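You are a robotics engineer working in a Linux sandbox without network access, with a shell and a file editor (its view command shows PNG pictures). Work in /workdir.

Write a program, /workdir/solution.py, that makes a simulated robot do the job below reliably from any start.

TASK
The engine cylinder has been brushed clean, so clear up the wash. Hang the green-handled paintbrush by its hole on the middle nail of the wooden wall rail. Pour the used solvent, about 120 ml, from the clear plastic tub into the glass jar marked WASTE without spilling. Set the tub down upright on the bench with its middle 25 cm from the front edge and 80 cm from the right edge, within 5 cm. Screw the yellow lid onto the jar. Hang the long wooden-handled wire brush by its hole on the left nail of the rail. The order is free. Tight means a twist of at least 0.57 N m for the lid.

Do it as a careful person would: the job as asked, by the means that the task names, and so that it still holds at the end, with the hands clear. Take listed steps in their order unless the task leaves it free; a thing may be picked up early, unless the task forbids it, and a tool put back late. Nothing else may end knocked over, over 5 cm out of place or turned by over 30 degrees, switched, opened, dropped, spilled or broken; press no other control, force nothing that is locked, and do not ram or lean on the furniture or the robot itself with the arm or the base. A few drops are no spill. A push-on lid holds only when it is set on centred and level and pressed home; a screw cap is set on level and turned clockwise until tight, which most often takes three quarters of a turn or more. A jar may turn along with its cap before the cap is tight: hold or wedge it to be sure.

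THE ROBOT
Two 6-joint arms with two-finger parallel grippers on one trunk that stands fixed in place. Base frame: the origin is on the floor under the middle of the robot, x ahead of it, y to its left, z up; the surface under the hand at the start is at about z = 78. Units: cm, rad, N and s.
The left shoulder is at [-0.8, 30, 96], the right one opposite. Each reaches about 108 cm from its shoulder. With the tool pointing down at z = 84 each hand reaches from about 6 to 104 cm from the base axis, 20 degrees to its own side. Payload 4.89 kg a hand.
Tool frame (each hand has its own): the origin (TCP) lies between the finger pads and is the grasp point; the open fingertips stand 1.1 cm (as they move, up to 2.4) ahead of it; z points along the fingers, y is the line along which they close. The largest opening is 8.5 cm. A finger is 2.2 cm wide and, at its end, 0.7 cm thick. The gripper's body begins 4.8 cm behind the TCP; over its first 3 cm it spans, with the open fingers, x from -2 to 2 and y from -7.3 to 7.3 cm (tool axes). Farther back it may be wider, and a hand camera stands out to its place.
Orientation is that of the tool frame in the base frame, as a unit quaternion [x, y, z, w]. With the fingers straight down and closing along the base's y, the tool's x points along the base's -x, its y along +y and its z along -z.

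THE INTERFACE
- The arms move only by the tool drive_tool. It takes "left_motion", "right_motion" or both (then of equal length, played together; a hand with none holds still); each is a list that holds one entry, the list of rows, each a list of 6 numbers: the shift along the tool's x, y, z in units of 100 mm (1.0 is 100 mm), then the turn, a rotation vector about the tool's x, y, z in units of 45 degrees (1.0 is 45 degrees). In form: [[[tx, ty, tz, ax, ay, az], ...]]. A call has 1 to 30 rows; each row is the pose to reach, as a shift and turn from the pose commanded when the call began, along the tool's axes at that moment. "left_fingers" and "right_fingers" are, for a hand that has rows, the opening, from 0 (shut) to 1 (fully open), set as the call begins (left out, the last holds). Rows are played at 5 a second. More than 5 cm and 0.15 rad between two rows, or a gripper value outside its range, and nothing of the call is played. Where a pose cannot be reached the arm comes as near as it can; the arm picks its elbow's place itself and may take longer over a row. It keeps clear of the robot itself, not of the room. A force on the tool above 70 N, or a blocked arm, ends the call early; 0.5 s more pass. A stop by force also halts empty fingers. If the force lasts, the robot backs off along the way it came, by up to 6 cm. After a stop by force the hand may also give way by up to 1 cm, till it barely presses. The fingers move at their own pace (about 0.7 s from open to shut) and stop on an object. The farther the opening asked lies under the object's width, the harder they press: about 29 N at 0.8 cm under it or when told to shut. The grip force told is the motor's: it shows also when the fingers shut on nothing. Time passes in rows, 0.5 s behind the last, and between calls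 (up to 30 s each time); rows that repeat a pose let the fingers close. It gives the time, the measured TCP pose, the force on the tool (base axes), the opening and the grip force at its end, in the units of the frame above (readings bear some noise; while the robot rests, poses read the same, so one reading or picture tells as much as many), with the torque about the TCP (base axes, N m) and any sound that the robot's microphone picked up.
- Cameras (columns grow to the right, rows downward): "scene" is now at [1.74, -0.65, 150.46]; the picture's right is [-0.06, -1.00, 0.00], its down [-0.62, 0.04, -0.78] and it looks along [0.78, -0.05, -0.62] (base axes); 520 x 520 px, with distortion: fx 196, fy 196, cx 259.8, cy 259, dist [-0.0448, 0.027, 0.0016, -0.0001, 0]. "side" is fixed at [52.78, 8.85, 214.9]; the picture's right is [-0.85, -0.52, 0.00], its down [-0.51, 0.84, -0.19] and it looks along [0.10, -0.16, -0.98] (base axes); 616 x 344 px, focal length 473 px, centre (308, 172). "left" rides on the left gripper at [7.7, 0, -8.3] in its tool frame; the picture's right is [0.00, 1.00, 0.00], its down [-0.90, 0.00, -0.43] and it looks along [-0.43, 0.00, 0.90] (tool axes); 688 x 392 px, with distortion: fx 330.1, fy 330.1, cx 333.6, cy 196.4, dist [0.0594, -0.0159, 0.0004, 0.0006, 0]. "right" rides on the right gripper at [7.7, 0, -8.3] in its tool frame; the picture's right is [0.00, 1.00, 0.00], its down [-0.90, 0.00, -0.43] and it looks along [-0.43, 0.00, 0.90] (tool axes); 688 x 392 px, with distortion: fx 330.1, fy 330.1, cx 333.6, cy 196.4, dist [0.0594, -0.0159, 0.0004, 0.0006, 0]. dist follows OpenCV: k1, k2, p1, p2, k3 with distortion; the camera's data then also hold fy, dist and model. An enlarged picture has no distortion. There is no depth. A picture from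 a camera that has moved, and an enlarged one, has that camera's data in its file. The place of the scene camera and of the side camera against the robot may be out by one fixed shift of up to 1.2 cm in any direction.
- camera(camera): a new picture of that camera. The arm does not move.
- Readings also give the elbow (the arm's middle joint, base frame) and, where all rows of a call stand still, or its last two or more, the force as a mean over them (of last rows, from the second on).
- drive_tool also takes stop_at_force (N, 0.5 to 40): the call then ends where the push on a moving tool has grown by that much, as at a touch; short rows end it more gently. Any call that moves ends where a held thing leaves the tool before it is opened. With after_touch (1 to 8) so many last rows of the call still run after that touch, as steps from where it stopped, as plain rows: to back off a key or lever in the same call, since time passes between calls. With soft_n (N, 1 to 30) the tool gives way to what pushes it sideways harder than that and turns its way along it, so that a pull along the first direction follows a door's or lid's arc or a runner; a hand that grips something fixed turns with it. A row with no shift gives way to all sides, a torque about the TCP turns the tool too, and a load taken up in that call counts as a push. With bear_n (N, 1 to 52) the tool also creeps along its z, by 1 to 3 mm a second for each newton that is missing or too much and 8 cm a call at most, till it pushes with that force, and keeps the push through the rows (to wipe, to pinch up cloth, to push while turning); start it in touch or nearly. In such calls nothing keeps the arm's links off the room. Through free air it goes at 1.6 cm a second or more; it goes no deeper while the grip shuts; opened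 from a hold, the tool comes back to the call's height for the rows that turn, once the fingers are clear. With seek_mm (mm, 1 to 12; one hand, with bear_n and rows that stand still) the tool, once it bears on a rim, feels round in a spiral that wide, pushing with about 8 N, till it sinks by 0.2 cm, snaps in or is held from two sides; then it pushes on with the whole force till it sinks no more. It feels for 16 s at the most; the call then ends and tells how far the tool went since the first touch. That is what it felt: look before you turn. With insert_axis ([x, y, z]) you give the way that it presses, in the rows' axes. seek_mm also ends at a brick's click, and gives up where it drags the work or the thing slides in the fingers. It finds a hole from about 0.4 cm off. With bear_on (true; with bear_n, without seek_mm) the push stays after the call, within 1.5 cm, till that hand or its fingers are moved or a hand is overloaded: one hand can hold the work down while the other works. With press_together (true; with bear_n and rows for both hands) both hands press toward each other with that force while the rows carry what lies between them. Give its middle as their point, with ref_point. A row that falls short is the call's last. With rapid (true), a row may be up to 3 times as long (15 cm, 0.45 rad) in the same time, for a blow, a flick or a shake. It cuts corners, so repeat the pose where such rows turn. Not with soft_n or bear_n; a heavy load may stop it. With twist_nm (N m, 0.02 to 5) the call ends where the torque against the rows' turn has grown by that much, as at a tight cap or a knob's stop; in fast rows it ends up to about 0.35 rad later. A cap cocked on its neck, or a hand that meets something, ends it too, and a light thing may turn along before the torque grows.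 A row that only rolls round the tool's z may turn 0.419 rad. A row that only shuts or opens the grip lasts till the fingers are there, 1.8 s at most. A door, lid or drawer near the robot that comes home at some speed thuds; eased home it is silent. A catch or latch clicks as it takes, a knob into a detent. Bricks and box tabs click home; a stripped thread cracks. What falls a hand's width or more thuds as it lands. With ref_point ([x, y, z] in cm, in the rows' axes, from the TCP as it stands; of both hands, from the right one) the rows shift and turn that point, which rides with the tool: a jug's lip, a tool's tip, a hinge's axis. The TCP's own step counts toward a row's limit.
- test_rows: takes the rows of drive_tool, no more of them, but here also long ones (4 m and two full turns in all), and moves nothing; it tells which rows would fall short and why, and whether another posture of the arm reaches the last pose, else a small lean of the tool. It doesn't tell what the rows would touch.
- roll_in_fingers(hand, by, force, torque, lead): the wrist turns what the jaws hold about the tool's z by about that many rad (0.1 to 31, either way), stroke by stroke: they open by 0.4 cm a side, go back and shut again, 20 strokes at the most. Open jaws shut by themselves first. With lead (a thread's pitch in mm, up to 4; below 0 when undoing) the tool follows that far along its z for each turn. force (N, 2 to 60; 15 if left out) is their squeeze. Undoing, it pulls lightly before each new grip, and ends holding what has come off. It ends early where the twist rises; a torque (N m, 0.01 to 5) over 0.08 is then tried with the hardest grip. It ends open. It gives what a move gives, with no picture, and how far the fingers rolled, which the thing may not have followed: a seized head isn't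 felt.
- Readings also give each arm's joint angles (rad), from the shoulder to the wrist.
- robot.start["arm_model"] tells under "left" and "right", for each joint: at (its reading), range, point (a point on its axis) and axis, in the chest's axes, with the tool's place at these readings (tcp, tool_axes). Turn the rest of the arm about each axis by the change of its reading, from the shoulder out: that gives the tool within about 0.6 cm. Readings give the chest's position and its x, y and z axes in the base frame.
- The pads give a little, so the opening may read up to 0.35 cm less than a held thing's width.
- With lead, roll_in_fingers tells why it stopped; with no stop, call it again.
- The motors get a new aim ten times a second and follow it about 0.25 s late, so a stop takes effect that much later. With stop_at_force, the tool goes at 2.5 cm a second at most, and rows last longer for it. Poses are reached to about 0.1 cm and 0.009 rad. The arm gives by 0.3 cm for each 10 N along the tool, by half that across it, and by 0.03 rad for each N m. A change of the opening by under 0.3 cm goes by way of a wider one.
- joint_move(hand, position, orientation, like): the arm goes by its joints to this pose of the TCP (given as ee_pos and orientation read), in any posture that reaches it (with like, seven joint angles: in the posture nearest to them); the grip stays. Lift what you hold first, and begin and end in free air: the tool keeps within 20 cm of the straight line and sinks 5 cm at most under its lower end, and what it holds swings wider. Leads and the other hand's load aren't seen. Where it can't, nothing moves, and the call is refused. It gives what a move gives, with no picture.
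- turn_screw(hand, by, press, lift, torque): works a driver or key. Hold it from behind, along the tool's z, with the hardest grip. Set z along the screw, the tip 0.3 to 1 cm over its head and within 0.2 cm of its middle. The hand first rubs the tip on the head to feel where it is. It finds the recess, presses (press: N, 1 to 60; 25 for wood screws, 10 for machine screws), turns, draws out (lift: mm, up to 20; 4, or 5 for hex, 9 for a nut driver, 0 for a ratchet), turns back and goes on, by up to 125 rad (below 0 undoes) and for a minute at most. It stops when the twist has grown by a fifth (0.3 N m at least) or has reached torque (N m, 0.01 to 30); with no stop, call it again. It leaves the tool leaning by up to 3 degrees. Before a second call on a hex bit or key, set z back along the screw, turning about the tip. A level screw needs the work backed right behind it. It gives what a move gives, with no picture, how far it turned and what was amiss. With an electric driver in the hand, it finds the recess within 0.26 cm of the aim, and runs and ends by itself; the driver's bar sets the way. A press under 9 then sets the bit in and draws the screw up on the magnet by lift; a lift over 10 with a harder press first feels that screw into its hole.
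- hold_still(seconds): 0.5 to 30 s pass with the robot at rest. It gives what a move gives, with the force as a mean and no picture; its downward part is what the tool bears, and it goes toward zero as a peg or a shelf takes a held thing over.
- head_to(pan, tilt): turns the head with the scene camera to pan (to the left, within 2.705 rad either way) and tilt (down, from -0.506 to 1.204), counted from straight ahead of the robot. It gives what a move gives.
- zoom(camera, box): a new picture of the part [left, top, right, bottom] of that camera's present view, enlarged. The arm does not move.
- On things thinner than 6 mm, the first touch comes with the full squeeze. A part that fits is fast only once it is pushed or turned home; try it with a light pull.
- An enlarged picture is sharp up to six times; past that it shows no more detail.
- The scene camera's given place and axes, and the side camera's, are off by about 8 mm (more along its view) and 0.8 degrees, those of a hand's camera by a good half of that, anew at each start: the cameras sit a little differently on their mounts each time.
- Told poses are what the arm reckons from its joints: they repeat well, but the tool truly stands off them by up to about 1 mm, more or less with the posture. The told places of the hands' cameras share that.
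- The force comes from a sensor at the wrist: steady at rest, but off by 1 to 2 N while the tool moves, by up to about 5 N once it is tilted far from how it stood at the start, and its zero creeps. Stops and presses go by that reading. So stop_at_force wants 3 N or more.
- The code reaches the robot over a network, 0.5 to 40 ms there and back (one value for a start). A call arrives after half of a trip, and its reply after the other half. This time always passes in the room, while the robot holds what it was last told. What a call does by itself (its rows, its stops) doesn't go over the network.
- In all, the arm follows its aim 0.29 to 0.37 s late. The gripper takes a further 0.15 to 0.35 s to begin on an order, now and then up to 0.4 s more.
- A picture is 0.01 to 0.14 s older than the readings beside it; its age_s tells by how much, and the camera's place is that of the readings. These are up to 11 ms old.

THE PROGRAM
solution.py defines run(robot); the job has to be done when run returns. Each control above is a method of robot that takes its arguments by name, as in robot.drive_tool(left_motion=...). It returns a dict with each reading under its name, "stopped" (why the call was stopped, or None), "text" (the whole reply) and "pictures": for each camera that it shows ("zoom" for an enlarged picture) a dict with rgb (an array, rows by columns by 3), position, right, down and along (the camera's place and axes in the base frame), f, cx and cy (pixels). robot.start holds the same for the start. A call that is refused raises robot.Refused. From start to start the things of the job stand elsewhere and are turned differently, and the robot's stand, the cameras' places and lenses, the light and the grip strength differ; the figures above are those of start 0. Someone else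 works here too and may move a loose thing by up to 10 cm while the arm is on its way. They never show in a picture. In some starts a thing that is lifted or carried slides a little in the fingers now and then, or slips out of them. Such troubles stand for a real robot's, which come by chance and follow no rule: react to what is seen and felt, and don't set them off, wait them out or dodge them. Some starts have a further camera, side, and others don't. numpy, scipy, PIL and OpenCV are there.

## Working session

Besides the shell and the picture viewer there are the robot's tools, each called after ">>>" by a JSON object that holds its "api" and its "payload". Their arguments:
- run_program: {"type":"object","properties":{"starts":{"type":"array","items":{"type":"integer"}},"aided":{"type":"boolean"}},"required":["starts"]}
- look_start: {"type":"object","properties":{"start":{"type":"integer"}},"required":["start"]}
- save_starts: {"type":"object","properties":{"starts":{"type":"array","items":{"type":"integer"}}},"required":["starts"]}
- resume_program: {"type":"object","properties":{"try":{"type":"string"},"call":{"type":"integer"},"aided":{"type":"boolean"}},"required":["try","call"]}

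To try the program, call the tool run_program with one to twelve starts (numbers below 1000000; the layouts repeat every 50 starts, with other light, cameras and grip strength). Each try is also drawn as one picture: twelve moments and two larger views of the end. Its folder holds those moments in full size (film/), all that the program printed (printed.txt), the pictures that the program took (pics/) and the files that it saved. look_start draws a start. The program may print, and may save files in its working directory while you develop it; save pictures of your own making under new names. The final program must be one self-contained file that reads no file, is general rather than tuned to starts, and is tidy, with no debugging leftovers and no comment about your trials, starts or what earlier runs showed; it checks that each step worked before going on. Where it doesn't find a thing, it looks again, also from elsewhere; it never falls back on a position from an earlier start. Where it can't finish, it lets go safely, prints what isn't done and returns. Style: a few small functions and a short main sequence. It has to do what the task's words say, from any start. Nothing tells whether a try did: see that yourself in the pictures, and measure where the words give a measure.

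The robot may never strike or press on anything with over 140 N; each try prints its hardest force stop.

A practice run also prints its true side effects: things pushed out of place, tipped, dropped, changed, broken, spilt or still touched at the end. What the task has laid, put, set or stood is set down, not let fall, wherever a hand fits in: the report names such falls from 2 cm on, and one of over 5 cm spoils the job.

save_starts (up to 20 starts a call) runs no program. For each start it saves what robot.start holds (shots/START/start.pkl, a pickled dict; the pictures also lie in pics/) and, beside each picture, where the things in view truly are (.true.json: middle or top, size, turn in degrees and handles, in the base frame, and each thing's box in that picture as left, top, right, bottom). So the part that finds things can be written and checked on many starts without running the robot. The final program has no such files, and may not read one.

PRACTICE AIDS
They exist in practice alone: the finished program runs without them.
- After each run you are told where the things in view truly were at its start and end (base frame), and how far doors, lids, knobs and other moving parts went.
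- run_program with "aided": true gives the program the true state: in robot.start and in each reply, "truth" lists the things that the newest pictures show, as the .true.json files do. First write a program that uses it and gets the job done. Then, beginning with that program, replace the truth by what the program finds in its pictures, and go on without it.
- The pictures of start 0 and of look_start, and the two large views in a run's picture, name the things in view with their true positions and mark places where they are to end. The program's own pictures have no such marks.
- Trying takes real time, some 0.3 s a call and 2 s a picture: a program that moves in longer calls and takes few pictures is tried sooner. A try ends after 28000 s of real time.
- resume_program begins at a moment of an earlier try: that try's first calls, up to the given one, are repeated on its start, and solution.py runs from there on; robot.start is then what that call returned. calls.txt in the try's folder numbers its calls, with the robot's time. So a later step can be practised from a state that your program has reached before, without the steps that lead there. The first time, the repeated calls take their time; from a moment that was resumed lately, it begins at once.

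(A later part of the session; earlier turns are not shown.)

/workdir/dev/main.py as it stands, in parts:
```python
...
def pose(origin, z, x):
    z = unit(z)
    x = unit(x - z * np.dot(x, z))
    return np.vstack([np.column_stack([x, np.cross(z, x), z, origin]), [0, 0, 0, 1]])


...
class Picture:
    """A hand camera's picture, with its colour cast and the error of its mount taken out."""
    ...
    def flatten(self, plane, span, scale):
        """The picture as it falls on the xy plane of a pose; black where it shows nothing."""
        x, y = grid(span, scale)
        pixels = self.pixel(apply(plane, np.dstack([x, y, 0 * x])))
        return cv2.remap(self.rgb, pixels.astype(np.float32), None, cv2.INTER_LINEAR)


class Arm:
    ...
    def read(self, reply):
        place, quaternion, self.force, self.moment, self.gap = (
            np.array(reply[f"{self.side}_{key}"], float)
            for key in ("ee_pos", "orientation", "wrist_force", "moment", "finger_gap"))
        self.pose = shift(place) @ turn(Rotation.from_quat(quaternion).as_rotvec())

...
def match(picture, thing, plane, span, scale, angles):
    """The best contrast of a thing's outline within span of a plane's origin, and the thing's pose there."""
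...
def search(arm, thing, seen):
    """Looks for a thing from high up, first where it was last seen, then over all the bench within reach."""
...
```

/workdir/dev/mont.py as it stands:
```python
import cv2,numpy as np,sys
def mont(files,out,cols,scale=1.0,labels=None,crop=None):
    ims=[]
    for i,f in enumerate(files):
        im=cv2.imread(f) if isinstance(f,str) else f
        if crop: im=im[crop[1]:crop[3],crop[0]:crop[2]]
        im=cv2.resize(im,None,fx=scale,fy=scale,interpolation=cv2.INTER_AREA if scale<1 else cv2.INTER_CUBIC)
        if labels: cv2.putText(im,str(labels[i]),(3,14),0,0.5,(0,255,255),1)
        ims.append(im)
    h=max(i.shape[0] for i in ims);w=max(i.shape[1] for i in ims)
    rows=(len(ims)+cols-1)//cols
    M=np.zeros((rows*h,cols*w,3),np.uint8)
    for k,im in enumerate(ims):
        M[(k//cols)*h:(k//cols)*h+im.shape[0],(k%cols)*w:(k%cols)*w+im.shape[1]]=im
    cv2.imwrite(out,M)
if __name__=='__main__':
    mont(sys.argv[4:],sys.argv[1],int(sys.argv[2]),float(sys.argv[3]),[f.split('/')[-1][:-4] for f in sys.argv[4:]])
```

```bash
cd /workdir/runs; for s in 0 3 4 12 22 31; do echo == $s; grep -v '  \. ' 018_start$s/log.txt | sed 's/locate //; s/  */ /g' | cut -c1-100; grep '!!' 018_start$s/log.txt | cut -c1-220; done
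```

```text
== 0
[2] left cast [69. 71. 71.]
[4] right cast [57. 66. 69.]
[6] bench_edge 85.25
[8] bench_edge -17.75
[10] lid 45 c 0.30 NONE [ 43.19 -30.31 78.75] err [ 1.19 -0.31]
[12] lid 45 c 0.14 NONE [ 88.75 -74. 78.75] err [ -6.25 -16. ]
[14] lid 45 c 0.06 NONE [ 61.44 -30.38 78.75] err [-33.56 27.62]
[16] lid 45 c 0.81 ok [ 41.56 -30.06 78.75] err [-0.44 -0.06]
[19] lid 13 c 0.78 ok [ 41.88 -30.25 78.75] err [-0.12 -0.25]
[28] calibrate None
[28] [0.05 0. 0.01] [-0.36 0.29 -0.02]
[31] lid 13 c 0.77 ok [ 42.06 -30. 78.75] err [0.06 0. ]
[31] approach 
[34] jar 45 c 0.78 ok [ 56.75 -25.19 90.4 ] err [-0.15 0.01]
[37] jar 13 c 0.80 ok [ 56.75 -25.19 90.4 ] err [-0.15 0.01]
[37] approach 
[39] paintbrush 45 c 0.72 ok [ 77.13 -30.31 84.1 ] err [-0.12 -0.08 -0. ]
[42] paintbrush 13 c 0.86 ok [ 77.16 -30.26 84.1 ] err [-0.08 -0.03 -0. ]
[42] approach 
[44] tub 45 c 0.43 ok [ 84.5 -27.75 83.5 ] err [-0.2 0.05 -1. ]
[47] tub 13 c 0.55 ok [ 84.59 -27.76 83.5 ] err [-0.11 0.04 0. ]
[47] approach 
[50] bench_edge -18.50
[53] lid 13 c 0.81 ok [ 42.25 -30. 78.75] err [0.25 0. ]
[62] calibrate None
[62] [-0.22 0.06 -0.05] [-0. 0.02 0.19]
[64] wire brush 45 c 0.77 ok [67.5 16.31 81.4 ] err [-0.1 0.01 -0.5 ]
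[67] wire brush 13 c 0.86 ok [67.63 16.07 81.4 ] err [ 0.03 -0.23 -0.5 ]
[67] approach 
[70] find_rail [104.68 -8.17 130.28]
[74] sight_nail [ 97.26 -7.03 130.72]
[78] sight_nail [ 97.27 3.97 130.73]
[78] offset [ 0. -5. 0.]
[78] cpu 10.58
== 3
[2] left cast [68. 75. 73.]
[4] right cast [71. 81. 81.]
[8] bench_edge FAILED an edge of the bench is not to be seen
[11] bench_edge -18.75
[13] lid 45 c 0.82 ok [47.5 -9.62 78.75] err 
[16] lid 13 c 0.82 ok [47.12 -9.5 78.75] err [0.12 0.5 ]
[25] calibrate None
[25] [-0.4 0.17 -0.26] [ 0.75 -0.15 0.07]
[28] lid 13 c 0.79 ok [ 47.06 -10.06 78.75] err [ 0.06 -0.06]
[28] approach 
[31] jar 45 c 0.79 ok [ 51.69 -27. 90.4 ] err [-0.11 -0.1 ]
[34] jar 13 c 0.80 ok [ 51.69 -27. 90.4 ] err [-0.11 -0.1 ]
[34] approach 
[36] paintbrush 45 c 0.67 ok [ 81.85 -10.82 84.1 ] err [-0.42 -0.57 0.5 ]
[39] paintbrush 13 c 0.86 ok [ 82.2 -10.4 84.1] err [-0.04 -0.17 -0. ]
[39] approach 
[41] tub 45 c 0.42 ok [89.4 -8.07 83.5 ] err [-0.3 -0.27 -0.5 ]
[44] tub 13 c 0.53 ok [89.55 -7.9 83.5 ] err [-0.15 -0.1 -0.5 ]
[44] approach 
[47] bench_edge -18.50
[50] lid 13 c 0.92 ok [ 47.56 -10.69 78.75] err [ 0.56 -0.69]
[52] lid 13 c 0.92 ok [ 47.56 -10.75 78.75] err [ 0.56 -0.75]
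[61] calibrate None
[61] [ 0.17 -0.35 -1.1 ] [ 0.21 -0.06 -0.04]
[63] wire brush 45 c 0.72 ok [68.31 41.91 81.4 ] err [-0.19 -0.29 -0.5 ]
[66] wire brush 13 c 0.83 ok [68.56 42.21 81.4 ] err [ 0.06 0.01 -0.5 ]
[66] approach 
[69] find_rail [110.43 12.91 130.43]
[73] sight_nail [102.32 12.92 130.68]
[77] sight_nail [102.14 23.93 130.68]
[77] offset [ 5.1 15. 0. ]
[77] cpu 10.73
== 4
[2] left cast [65. 72. 71.]
[4] right cast [83. 86. 82.]
[6] bench_edge 75.50
[8] bench_edge -17.75
[10] lid 45 c 0.77 ok [ 47.56 -19.81 78.75] err [0.56 0.19]
[13] lid 13 c 0.61 NONE [ 47.62 -19.94 78.75] err [0.62 0.06]
[13] calibrate FAILED the lid is not to be made out from close by
[13] [0. 0. 0.] [0. 0. 0.]
[15] lid 13 c 0.62 NONE [ 47.69 -19.94 78.75] err [0.69 0.06]
[18] lid 45 c 0.73 ok [ 47.62 -19.94 78.75] err [0.62 0.06]
[21] lid 13 c 0.62 NONE [ 47.62 -19.94 78.75] err [0.62 0.06]
[21] approach FAILED the lid is not to be made out from close by
[24] jar 45 c 0.66 ok [ 58.75 -15. 90.4 ] err [0.65 0.2 ]
[27] jar 13 c 0.57 ok [ 58.56 -15.06 90.4 ] err [0.46 0.14]
[27] approach 
[29] paintbrush 45 c 0.61 ok [ 83.99 -20.05 84.1 ] err [1.6 0.28 3. ]
[32] paintbrush 13 c 0.81 ok [ 82.83 -20.04 84.1 ] err [ 0.58 0.19 -0. ]
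[34] paintbrush 13 c 0.80 ok [ 82.88 -20.07 84.1 ] err [ 0.63 0.16 -0. ]
[34] approach 
[36] tub 45 c 0.34 NONE [ 90.66 -18.23 83.5 ] err [ 0.96 -0.43 -3. ]
[38] tub 45 c 0.40 ok [ 90.46 -17.95 83.5 ] err [ 0.76 -0.15 -0.5 ]
[41] tub 13 c 0.36 NONE [ 90. -18. 83.5] err [ 0.3 -0.2 -1. ]
[41] approach FAILED the tub is not to be made out from close by
[44] bench_edge -18.25
[47] lid 13 c 0.88 ok [ 46.56 -19.81 78.75] err [-0.44 0.19]
[49] lid 13 c 0.87 ok [ 46.56 -19.81 78.75] err [-0.44 0.19]
[58] calibrate None
[58] [ 0.23 0.67 -0.2 ] [0.1 0.16 0.04]
[60] wire brush 45 c 0.77 ok [58.56 37.24 81.4 ] err [-0.24 0.04 0.5 ]
[63] wire brush 13 c 0.81 ok [58.94 37.26 81.4 ] err [0.14 0.06 0.5 ]
[63] approach 
[66] find_rail [110.46 2.34 130.37]
[70] sight_nail [102.22 3.06 130.75]
[74] sight_nail [102.3 14.03 130.75]
[74] offset [5.1 5. 0. ]
[74] cpu 11.86
== 12
[2] left cast [70. 83. 85.]
[4] right cast [77. 86. 86.]
[6] bench_edge 86.25
[8] bench_edge -17.25
[10] lid 45 c 0.76 ok [ 47.12 -30.5 78.75] err [ 0.12 -0.5 ]
[13] lid 13 c 0.52 NONE [ 47.25 -30.56 78.75] err [ 0.25 -0.56]
[13] calibrate FAILED the lid is not to be made out from close by
[13] [0. 0. 0.] [0. 0. 0.]
[15] lid 13 c 0.51 NONE [ 47.25 -30.56 78.75] err [ 0.25 -0.56]
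[18] lid 45 c 0.63 NONE [ 47.12 -30.44 78.75] err [ 0.12 -0.44]
[20] lid 45 c 0.75 ok [ 47.19 -30.5 78.75] err [ 0.19 -0.5 ]
[23] lid 13 c 0.51 NONE [ 47.25 -30.56 78.75] err [ 0.25 -0.56]
[23] approach FAILED the lid is not to be made out from close by
[26] jar 45 c 0.62 ok [ 55.94 -48.25 90.4 ] err [ 0.04 -0.85]
[29] jar 13 c 0.44 ok [ 55.81 -47.69 90.4 ] err [-0.09 -0.29]
[29] approach 
[31] paintbrush 45 c 0.55 NONE [ 83.59 -30.25 84.1 ] err [ 1.7 -0.31 -7.5 ]
[33] paintbrush 45 c 0.70 ok [ 82.5 -30.75 84.1 ] err [ 0.26 -0.52 -0. ]
[36] paintbrush 13 c 0.75 ok [ 82.41 -30.51 84.1 ] err [ 0.17 -0.28 -0. ]
[36] approach 
[38] tub 45 c 0.28 NONE [ 86.6 -27.93 83.5 ] err [-3.1 -0.13 -1. ]
[40] tub 45 c 0.39 NONE [ 90.07 -28.35 83.5 ] err [ 0.37 -0.55 -1. ]
[42] tub 45 c 0.28 NONE [ 88.54 -25.8 83.5 ] err [-1.16 2. -1. ]
[44] tub 45 c 0.20 NONE [ 31.31 -77.81 83.5 ] err [-58.39 -50.01 -34.5 ]
[46] tub 45 c 0.21 NONE [ 78.07 -27. 83.5 ] err [-11.63 0.8 17.5 ]
[46] approach FAILED the tub is nowhere to be seen
[49] bench_edge -18.25
[52] lid 13 c 0.85 ok [ 47.06 -30.19 78.75] err [ 0.06 -0.19]
[61] calibrate None
[61] [ 0.05 0.15 -0.28] [0.14 0.2 0.23]
[63] wire brush 45 c 0.83 ok [68.67 27.36 81.4 ] err [-0.13 0.06 0. ]
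[66] wire brush 13 c 0.84 ok [68.99 27.35 81.4 ] err [0.19 0.05 0. ]
[66] approach 
[69] find_rail [110.44 -8.14 130.57]
[70] sight_nail FAILED the left arm was stopped: a pose was out of reach
[74] sight_nail [102.36 4.14 130.82]
[74] offset [ 5.1 -5. 0. ]
[74] cpu 9.75
== 22
[2] left cast [68. 77. 78.]
[4] right cast [72. 84. 88.]
[6] bench_edge 80.25
[8] bench_edge -18.00
[10] lid 45 c 0.32 NONE [ 43.31 -24.38 78.75] err [1.31 0.62]
[12] lid 45 c 0.18 NONE [ 89.88 -68.62 78.75] err [ -5.12 -15.62]
[14] lid 45 c 0.10 NONE [ 79.81 -48.25 78.75] err [-15.19 4.75]
[16] lid 45 c 0.69 ok [ 42.81 -24. 78.75] err [-52.19 29. ]
[19] lid 13 c 0.47 NONE [ 41.56 -24.69 78.75] err [-0.44 0.31]
[19] calibrate FAILED the lid is not to be made out from close by
[19] [0. 0. 0.] [0. 0. 0.]
[21] lid 13 c 0.47 NONE [ 41.56 -24.62 78.75] err [-0.44 0.38]
[24] lid 45 c 0.62 NONE [ 42. -24.75 78.75] err [0. 0.25]
[26] lid 45 c 0.31 NONE [ 43.38 -24.38 78.75] err [1.38 0.62]
[28] lid 45 c 0.17 NONE [ 89.81 -68.81 78.75] err [ -5.19 -15.81]
[30] lid 45 c 0.11 NONE [ 79.81 -48.38 78.75] err [-15.19 4.62]
[32] lid 45 c 0.68 ok [ 42.81 -24. 78.75] err [-52.19 29. ]
[35] lid 13 c 0.47 NONE [ 41.56 -24.69 78.75] err [-0.44 0.31]
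[35] approach FAILED the lid is not to be made out from close by
[38] jar 45 c 0.38 NONE [68.31 -2.75 90.4 ] err [0.81 1.45]
[40] jar 45 c 0.38 NONE [67.56 -2.62 90.4 ] err [0.06 1.58]
[42] jar 45 c 0.36 NONE [67.69 -3.88 90.4 ] err [0.19 0.33]
[44] jar 45 c 0.06 NONE [ 51.25 -59.56 90.4 ] err [-16.25 -55.36]
[46] jar 45 c 0.10 NONE [ 77.56 -48.88 90.4 ] err [ 10.06 -44.67]
[46] approach FAILED the jar is nowhere to be seen
[48] paintbrush 45 c 0.58 NONE [ 77.84 -25.49 84.1 ] err [ 0.62 -0.27 -0.5 ]
[50] paintbrush 45 c 0.74 ok [ 77.41 -24.64 84.1 ] err [ 0.17 0.6 -0. ]
[53] paintbrush 13 c 0.70 ok [ 77.63 -24.52 84.1 ] err [ 0.51 0.62 -2.5 ]
[53] approach 
[55] tub 45 c 0.31 NONE [ 81.99 -22.59 83.5 ] err [-2.71 0.21 0. ]
[57] tub 45 c 0.34 NONE [ 85.52 -22.11 83.5 ] err [0.82 0.69 0. ]
[59] tub 45 c 0.25 NONE [ 84.21 -26.45 83.5 ] err [ -0.49 -3.65 -89.5 ]
[61] tub 45 c 0.33 NONE [ 86.3 -22.22 83.5 ] err [ 1.6 0.58 -3. ]
[63] tub 45 c 0.33 NONE [ 85.06 -21.88 83.5 ] err [ 0.36 0.92 -1. ]
[63] approach FAILED the tub is nowhere to be seen
[66] bench_edge -17.75
[69] lid 13 c 0.80 ok [ 41.75 -25.44 78.75] err [-0.25 -0.44]
[71] lid 13 c 0.81 ok [ 41.75 -25.38 78.75] err [-0.25 -0.38]
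[80] calibrate None
[80] [ 0.19 0.26 -0.08] [0.29 0.42 0.01]
[82] wire brush 45 c 0.80 ok [56.75 34.25 81.4 ] err [-0.25 -0.05 -0.5 ]
[85] wire brush 13 c 0.87 ok [57.08 34.14 81.4 ] err [ 0.08 -0.16 -0.5 ]
[85] approach 
[88] find_rail [104.91 -3.07 130.41]
[92] sight_nail [ 97.19 -2.04 130.76]
[96] sight_nail [ 97.3 8.94 130.77]
[96] offset [0. 0. 0.]
[96] cpu 13.54
== 31
[2] left cast [74. 81. 84.]
[4] right cast [72. 84. 91.]
[6] bench_edge 80.50
[8] bench_edge -17.75
[10] lid 45 c 0.32 NONE [ 43.25 -25.19 78.75] err [ 1.25 -0.19]
[12] lid 45 c 0.16 NONE [ 90. -68. 78.75] err [ -5. -15.]
[14] lid 45 c 0.14 NONE [ 80.06 -47.88 78.75] err [-14.94 5.12]
[16] lid 45 c 0.76 ok [ 41.94 -25. 78.75] err [-53.06 28. ]
[19] lid 13 c 0.70 ok [ 42.06 -25.12 78.75] err [ 0.06 -0.12]
[28] calibrate None
[28] [-0.13 -0.15 0.53] [-0.07 0.16 0.37]
[31] lid 13 c 0.81 ok [ 42.06 -25.06 78.75] err [ 0.06 -0.06]
[31] approach 
[34] jar 45 c 0.80 ok [ 53.62 -19.94 90.4 ] err [-0.17 -0.14]
[37] jar 13 c 0.81 ok [ 53.62 -19.88 90.4 ] err [-0.17 -0.07]
[37] approach 
[39] paintbrush 45 c 0.71 ok [ 77.06 -25.37 84.1 ] err [-0.18 -0.14 -0. ]
[42] paintbrush 13 c 0.86 ok [ 77.15 -25.36 84.1 ] err [-0.09 -0.13 -0. ]
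[42] approach 
[44] tub 45 c 0.47 ok [ 84.4 -22.82 83.5 ] err [-0.3 -0.02 0. ]
[47] tub 13 c 0.55 ok [ 84.49 -22.84 83.5 ] err [-0.21 -0.04 0. ]
[47] approach 
[50] bench_edge -18.50
[53] lid 13 c 0.86 ok [ 42.69 -25.25 78.75] err [ 0.69 -0.25]
[62] calibrate None
[62] [-0.38 -0.22 -0.68] [0.37 0.09 0.23]
[64] wire brush 45 c 0.34 NONE [ 78.55 -15.28 81.4 ] err [ 42.95 -37.68 -129. ]
[66] wire brush 45 c 0.21 NONE [71.15 3.95 81.4 ] err [ 35.55 -18.45 -57.5 ]
[68] wire brush 45 c 0.38 NONE [ 71.92 -19.72 81.4 ] err [ 36.32 -42.12 51. ]
[70] wire brush 45 c 0.44 NONE [73.31 90.39 81.4 ] err [37.71 67.99 76. ]
[72] wire brush 45 c 0.41 NONE [68.44 89.81 81.4 ] err [ 32.84 67.41 113. ]
[72] approach FAILED the wire brush is nowhere to be seen
[75] find_rail [104.9 -2.73 130.19]
[79] sight_nail [ 97.15 -1.91 130.62]
[83] sight_nail [ 97.17 9.08 130.65]
[83] offset [0. 0. 0.]
[83] cpu 13.06
```

```bash
cd /workdir/runs; ls 018_start22/pics | head -12; cat 018_start22/pics/*19_right.json; rm -f /tmp/a.png; python ../dev/mont.py /tmp/a.png 3 0.75 018_start3/pics/006_right.png 018_start3/pics/011_right.png 018_start3/pics/047_left.png 018_start22/pics/008_right.png 018_start22/pics/019_right.png 018_start22/pics/042_right.png 018_start12/pics/013_right.png 018_start4/pics/041_right.png 018_start31/pics/064_left.png
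```

```text
000_left.json
000_left.png
000_right.json
000_right.png
000_scene.json
000_scene.png
000_side.json
000_side.png
002_left.json
002_left.png
005_right.json
005_right.pngcat: '018_start22/pics/*19_right.json': No such file or directory
[ WARN:0@0.014] global loadsave.cpp:275 findDecoder imread_('018_start3/pics/006_right.png'): can't open/read file: check file path/integrity
Traceback (most recent call last):
  File "/workdir/runs/../dev/mont.py", line 17, in <module>
    mont(sys.argv[4:],sys.argv[1],int(sys.argv[2]),float(sys.argv[3]),[f.split('/')[-1][:-4] for f in sys.argv[4:]])
    ~~~~^^^^^^^^^^^^^^^^^^^^^^^^^^^^^^^^^^^^^^^^^^^^^^^^^^^^^^^^^^^^^^^^^^^^^^^^^^^^^^^^^^^^^^^^^^^^^^^^^^^^^^^^^^^^
  File "/workdir/runs/../dev/mont.py", line 7, in mont
    im=cv2.resize(im,None,fx=scale,fy=scale,interpolation=cv2.INTER_AREA if scale<1 else cv2.INTER_CUBIC)
cv2.error: OpenCV(4.12.0) /io/opencv/modules/imgproc/src/resize.cpp:4208: error: (-215:Assertion failed) !ssize.empty() in function 'resize'
```

View /tmp/a.png

```text
The path /tmp/a.png does not exist. Please provide a valid path.
```

```bash
cd /workdir/dev; head -6 ../runs/018_start22/calls.txt | cut -c1-150; cat ../runs/018_start22/pics/005_right.json; echo; cat > pv.py <<'EOF'
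import sys,glob,re,json,cv2,numpy as np,os
from mont import mont
def files(run):
    d=f'/workdir/runs/{run}'
    calls=[int(re.match(r'\s*(\d+)',l).group(1)) for l in open(d+'/calls.txt') if re.match(r'\s*\d+',l) and re.search(r'\b(camera|zoom)\b',l)]
    f=sorted((p for p in glob.glob(d+'/pics/*.png') if not os.path.basename(p).startswith('000_')),key=lambda p:int(os.path.basename(p).split('_')[0]))
    return dict(zip(calls[-len(f):],f))
def pic(run,call,cast=np.ones(3),err=np.eye(4)):
    from main import Picture
    f=files(run)[call]; d=json.load(open(f[:-3]+'json')); d['rgb']=cv2.imread(f)[...,::-1]
    return Picture({k:(np.array(v) if isinstance(v,list) else v) for k,v in d.items()},err,cast)
if __name__=='__main__':
    if os.path.exists('/tmp/a.png'): os.remove('/tmp/a.png')
    F=[];N=[]
    for a in sys.argv[3:]:
        r,c=a.split(':'); r=r.replace('s','_start'); m=files(r)
        for k in c.split(','):
            for j in ([j for j in m if int(k.split('-')[0])<=j<=int(k.split('-')[1])] if '-' in k else [int(k)]): F.append(m[j]); N.append(f'{a.split(":")[0]}:{j}')
    mont(F,'/tmp/a.png',int(sys.argv[1]),float(sys.argv[2]),N)
EOF
python pv.py 3 0.75 018s3:6,11,47 018s22:8,19,42 018s12:13 018s4:41 018s31:64
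```

```text
1 4.5 s drive_tool
2 4.5 s camera
3 9.0 s drive_tool
4 9.0 s camera
5 11.1 s drive_tool
6 11.1 s camera
{"position": [34.41, -58.02, 130.39], "right": [-0.001, 1.0, -0.0009], "down": [0.9024, 0.0013, 0.431], "along": [0.431, -0.0005, -0.9024], "f": 330.1, "cx": 333.6, "cy": 196.4, "fy": 330.1, "dist": [0.0594, -0.0159, 0.0004, 0.0006, 0], "model": "radial", "age_s": 0.043}
```

View /tmp/a.png

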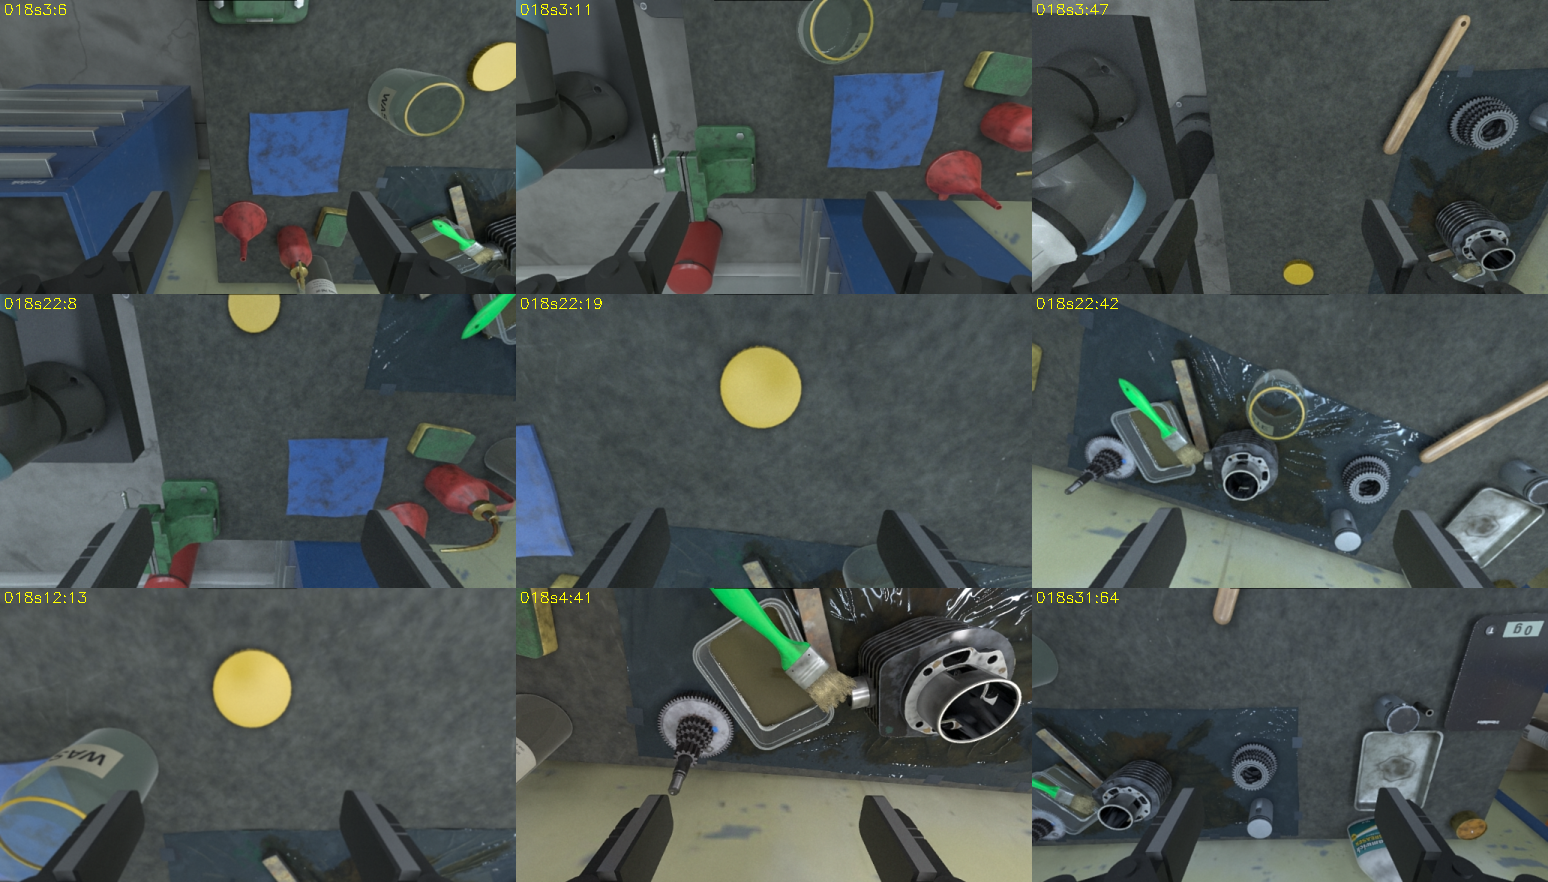

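```bash
cd /workdir/dev; cat > edge.py <<'EOF'
from main import *
import pickle
from mont import mont
from scipy.signal import find_peaks
np.set_printoptions(precision=2,suppress=True,linewidth=200)
for s in (1,3,22,28,34,41):
    L=pickle.load(open(f'../runs/012_start{s}/log.pkl','rb'))
    b=[t for t in L['scene' if 0 else 'survey_r']['truth'] if t['name']=='lid'][0]['centre']
    print(s,'true front',b[0]-19.8,'right',b[1]-55)
    for k in ('edge','survey_r'):
        p=Picture(L[k],np.eye(4),np.ones(3))
        for o in (-X,-Y):
            spot=np.array([42,-40,78.])
            flat=p.flatten(pose(spot,Z,o),60,4)[120:360,240:,1]
            shown=cv2.erode(flat,np.ones((9,9)))[:,3:]>0
            sh=np.log(flat+10)
            st=(np.clip(sh[:,3:]-sh[:,:-3],-.25,.25)*shown).mean(0)
            pk=find_peaks(st,0.035)[0]
            print('   ',k,o[:2],[(round(float(abs(spot@o+(i+1.5)/4)),1),round(float(st[i]),2)) for i in pk])
EOF
python edge.py
```

```text
Traceback (most recent call last):
  File "/workdir/dev/edge.py", line 8, in <module>
    b=[t for t in L['scene' if 0 else 'survey_r']['truth'] if t['name']=='lid'][0]['centre']
      ~~~~~~~~~~~~~~~~~~~~~~~~~~~~~~~~~~~~~~~~~~~~~~~~~~~~~~~~~~~~~~~~~~~~~~~~~^^^
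IndexError: list index out of range
```

```bash
cd /workdir/dev; sed -i "s/L\['scene' if 0 else 'survey_r'\]/L['cal_right3']/" edge.py; python edge.py
```

```text
1 true front 22.2 right -80.0
    edge [-1. -0.] [(19.1, 0.05), (15.6, 0.18), (14.4, 0.04)]
    edge [-0. -1.] [(49.9, 0.04), (51.6, 0.04), (71.6, 0.04), (78.1, 0.04), (79.9, 0.06)]
    survey_r [-1. -0.] [(21.4, 0.14)]
    survey_r [-0. -1.] [(49.9, 0.08), (60.6, 0.04), (79.4, 0.11)]
3 true front 27.2 right -65.0
    edge [-1. -0.] [(39.1, 0.06), (26.9, 0.11), (25.9, 0.04), (23.1, 0.07), (21.9, 0.08), (17.9, 0.06), (15.9, 0.11)]
    edge [-0. -1.] [(44.4, 0.04), (55.9, 0.04), (58.1, 0.07), (62.6, 0.04), (65.6, 0.12), (67.4, 0.04), (75.4, 0.04)]
    survey_r [-1. -0.] [(39.4, 0.05), (36.6, 0.04), (27.4, 0.04), (24.6, 0.04)]
    survey_r [-0. -1.] [(45.4, 0.04), (64.1, 0.09)]
22 true front 22.2 right -80.0
    edge [-1. -0.] [(15.4, 0.17)]
    edge [-0. -1.] [(48.9, 0.07), (71.4, 0.04), (78.1, 0.04), (80.1, 0.11)]
    survey_r [-1. -0.] [(21.4, 0.11)]
    survey_r [-0. -1.] [(50.1, 0.07), (61.6, 0.05), (80.6, 0.11), (81.1, 0.08)]
28 true front 22.2 right -85.0
    edge [-1. -0.] [(14.9, 0.11)]
    edge [-0. -1.] [(51.4, 0.05), (54.4, 0.06), (65.4, 0.04), (84.6, 0.1)]
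    survey_r [-1. -0.] [(21.6, 0.14)]
    survey_r [-0. -1.] [(54.4, 0.04), (65.6, 0.05), (83.9, 0.06)]
34 true front 22.2 right -80.0
    edge [-1. -0.] [(18.6, 0.04), (16.1, 0.04), (15.4, 0.11), (14.4, 0.04)]
    edge [-0. -1.] [(80.1, 0.11)]
    survey_r [-1. -0.] [(33.4, 0.04), (21.4, 0.13)]
    survey_r [-0. -1.] [(49.9, 0.06), (60.9, 0.04), (79.1, 0.09), (79.6, 0.09)]
41 true front 27.2 right -85.0
    edge [-1. -0.] [(26.6, 0.08), (15.1, 0.12)]
    edge [-0. -1.] [(51.1, 0.04), (51.6, 0.04), (52.1, 0.04), (54.9, 0.06), (65.6, 0.04), (85.4, 0.07)]
    survey_r [-1. -0.] [(26.4, 0.12), (25.4, 0.04)]
    survey_r [-0. -1.] [(66.4, 0.05), (85.4, 0.06)]
```

```bash
cd /workdir/dev; cat > edge.py <<'EOF'
from main import *
import pickle,re
from pv import pic
from scipy.signal import find_peaks
np.set_printoptions(precision=2,suppress=True,linewidth=200)
def prof(p,spot,o):
    flat=p.flatten(pose(spot,Z,o),60,4)[140:340,240:]
    shown=cv2.erode(flat.min(-1),np.ones((11,11)))[:,3:]>0
    sh=np.log(cv2.blur(flat,(1,9))+10)
    st=((norm(sh[:,3:]-sh[:,:-3],axis=-1)>0.17)&shown).mean(0)
    pk=find_peaks(st,0.3,distance=5)[0]
    return [(round(float(abs(spot@o+(i+1.5)/4)),1),round(float(st[i]),2)) for i in pk]
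for s in (0,3,4,12,22,31):
    r=f'018_start{s}'; T=open(f'../runs/{r}/log.txt').read(); c=[int(v) for v in re.findall(r'\[(\d+)\] bench_edge',T)]; c[0]=6
    print(s,re.findall('offset.*',T))
    print('   R',prof(pic(r,c[0]),np.array([62,-45,78.]),-Y))
    print('   Fr',prof(pic(r,c[1]),np.array([45,-48,78.]),-X))
    print('   Fl',prof(pic(r,c[2]),np.array([45,32,78.]),-X),prof(pic(r,c[2]),np.array([45,10,78.]),-X))
EOF
python edge.py
```

```text
0 ['offset [ 0. -5.  0.]']
   R [(45.6, 0.37), (55.1, 0.43), (76.1, 0.45), (85.4, 0.94)]
   Fr [(21.4, 0.86), (17.6, 0.61), (14.6, 0.68), (10.9, 0.38)]
   Fl [(21.6, 0.89), (18.6, 0.81), (15.4, 0.85), (3.4, 0.33)] [(22.1, 0.95), (20.4, 0.34), (18.9, 0.77), (15.6, 0.65), (7.9, 0.36), (6.6, 0.51), (5.4, 0.46), (3.1, 0.34), (1.4, 0.41), (9.9, 0.3)]
3 ['offset [ 5.1 15.   0. ]']
   R [(55.1, 0.42), (64.6, 0.84), (100.4, 0.33)]
   Fr [(39.1, 0.34), (27.1, 0.74), (23.4, 0.41), (22.1, 0.4), (18.6, 0.73), (17.1, 0.36), (15.9, 0.74), (12.1, 0.41)]
   Fl [(26.9, 0.9), (18.6, 0.81), (15.4, 0.89), (3.4, 0.3)] [(26.6, 0.97), (19.9, 0.41), (18.6, 0.77), (15.9, 0.69), (8.4, 0.34), (6.6, 0.49), (3.4, 0.41), (1.1, 0.33), (13.6, 0.36)]
4 ['offset [5.1 5.  0. ]']
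   R [(66.1, 0.42), (75.4, 0.96), (84.6, 0.34)]
   Fr [(38.4, 0.31), (26.1, 0.7), (17.6, 0.76), (14.9, 0.73)]
   Fl [(26.4, 0.88), (18.4, 0.92), (15.4, 0.78), (8.1, 0.34), (3.6, 0.33), (2.4, 0.38)] [(26.6, 0.96), (18.4, 0.95), (15.4, 0.74), (7.4, 0.37), (6.1, 0.34), (4.4, 0.56), (3.1, 0.56), (1.6, 0.3), (0.6, 0.51)]
12 ['offset [ 5.1 -5.   0. ]']
   R [(51.4, 0.3), (55.1, 0.45), (76.9, 0.41), (85.9, 0.89)]
   Fr [(25.6, 0.86), (17.1, 0.6), (14.4, 0.79)]
   Fl [(26.6, 0.88), (20.1, 0.32), (18.4, 0.79), (15.4, 0.82), (3.6, 0.32), (2.4, 0.33)] [(26.6, 0.96), (18.6, 0.78), (15.6, 0.68), (7.6, 0.35), (6.1, 0.53), (4.6, 0.47), (1.4, 0.41), (3.4, 0.32)]
22 ['offset [0. 0. 0.]']
   R [(49.1, 0.46), (70.9, 0.45), (80.4, 0.98)]
   Fr [(21.1, 0.78), (18.1, 0.64), (14.6, 0.61), (10.9, 0.45)]
   Fl [(20.9, 0.88), (17.9, 0.94), (14.9, 0.83), (6.4, 0.32), (1.9, 0.35)] [(21.1, 0.94), (17.9, 0.97), (14.6, 0.73), (6.4, 0.34), (2.6, 0.48), (1.4, 0.51), (1.6, 0.34), (2.9, 0.46)]
31 ['offset [0. 0. 0.]']
   R [(49.9, 0.43), (71.1, 0.41), (80.4, 0.84)]
   Fr [(20.9, 0.82), (18.1, 0.71), (14.6, 0.7), (11.1, 0.42)]
   Fl [(21.9, 0.86), (18.6, 0.84), (15.4, 0.89), (7.9, 0.3), (2.9, 0.34)] [(21.9, 0.91), (18.9, 0.71), (15.6, 0.63), (9.4, 0.34), (8.1, 0.48), (6.9, 0.36), (4.9, 0.4), (0.1, 0.32), (14.4, 0.35)]
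```

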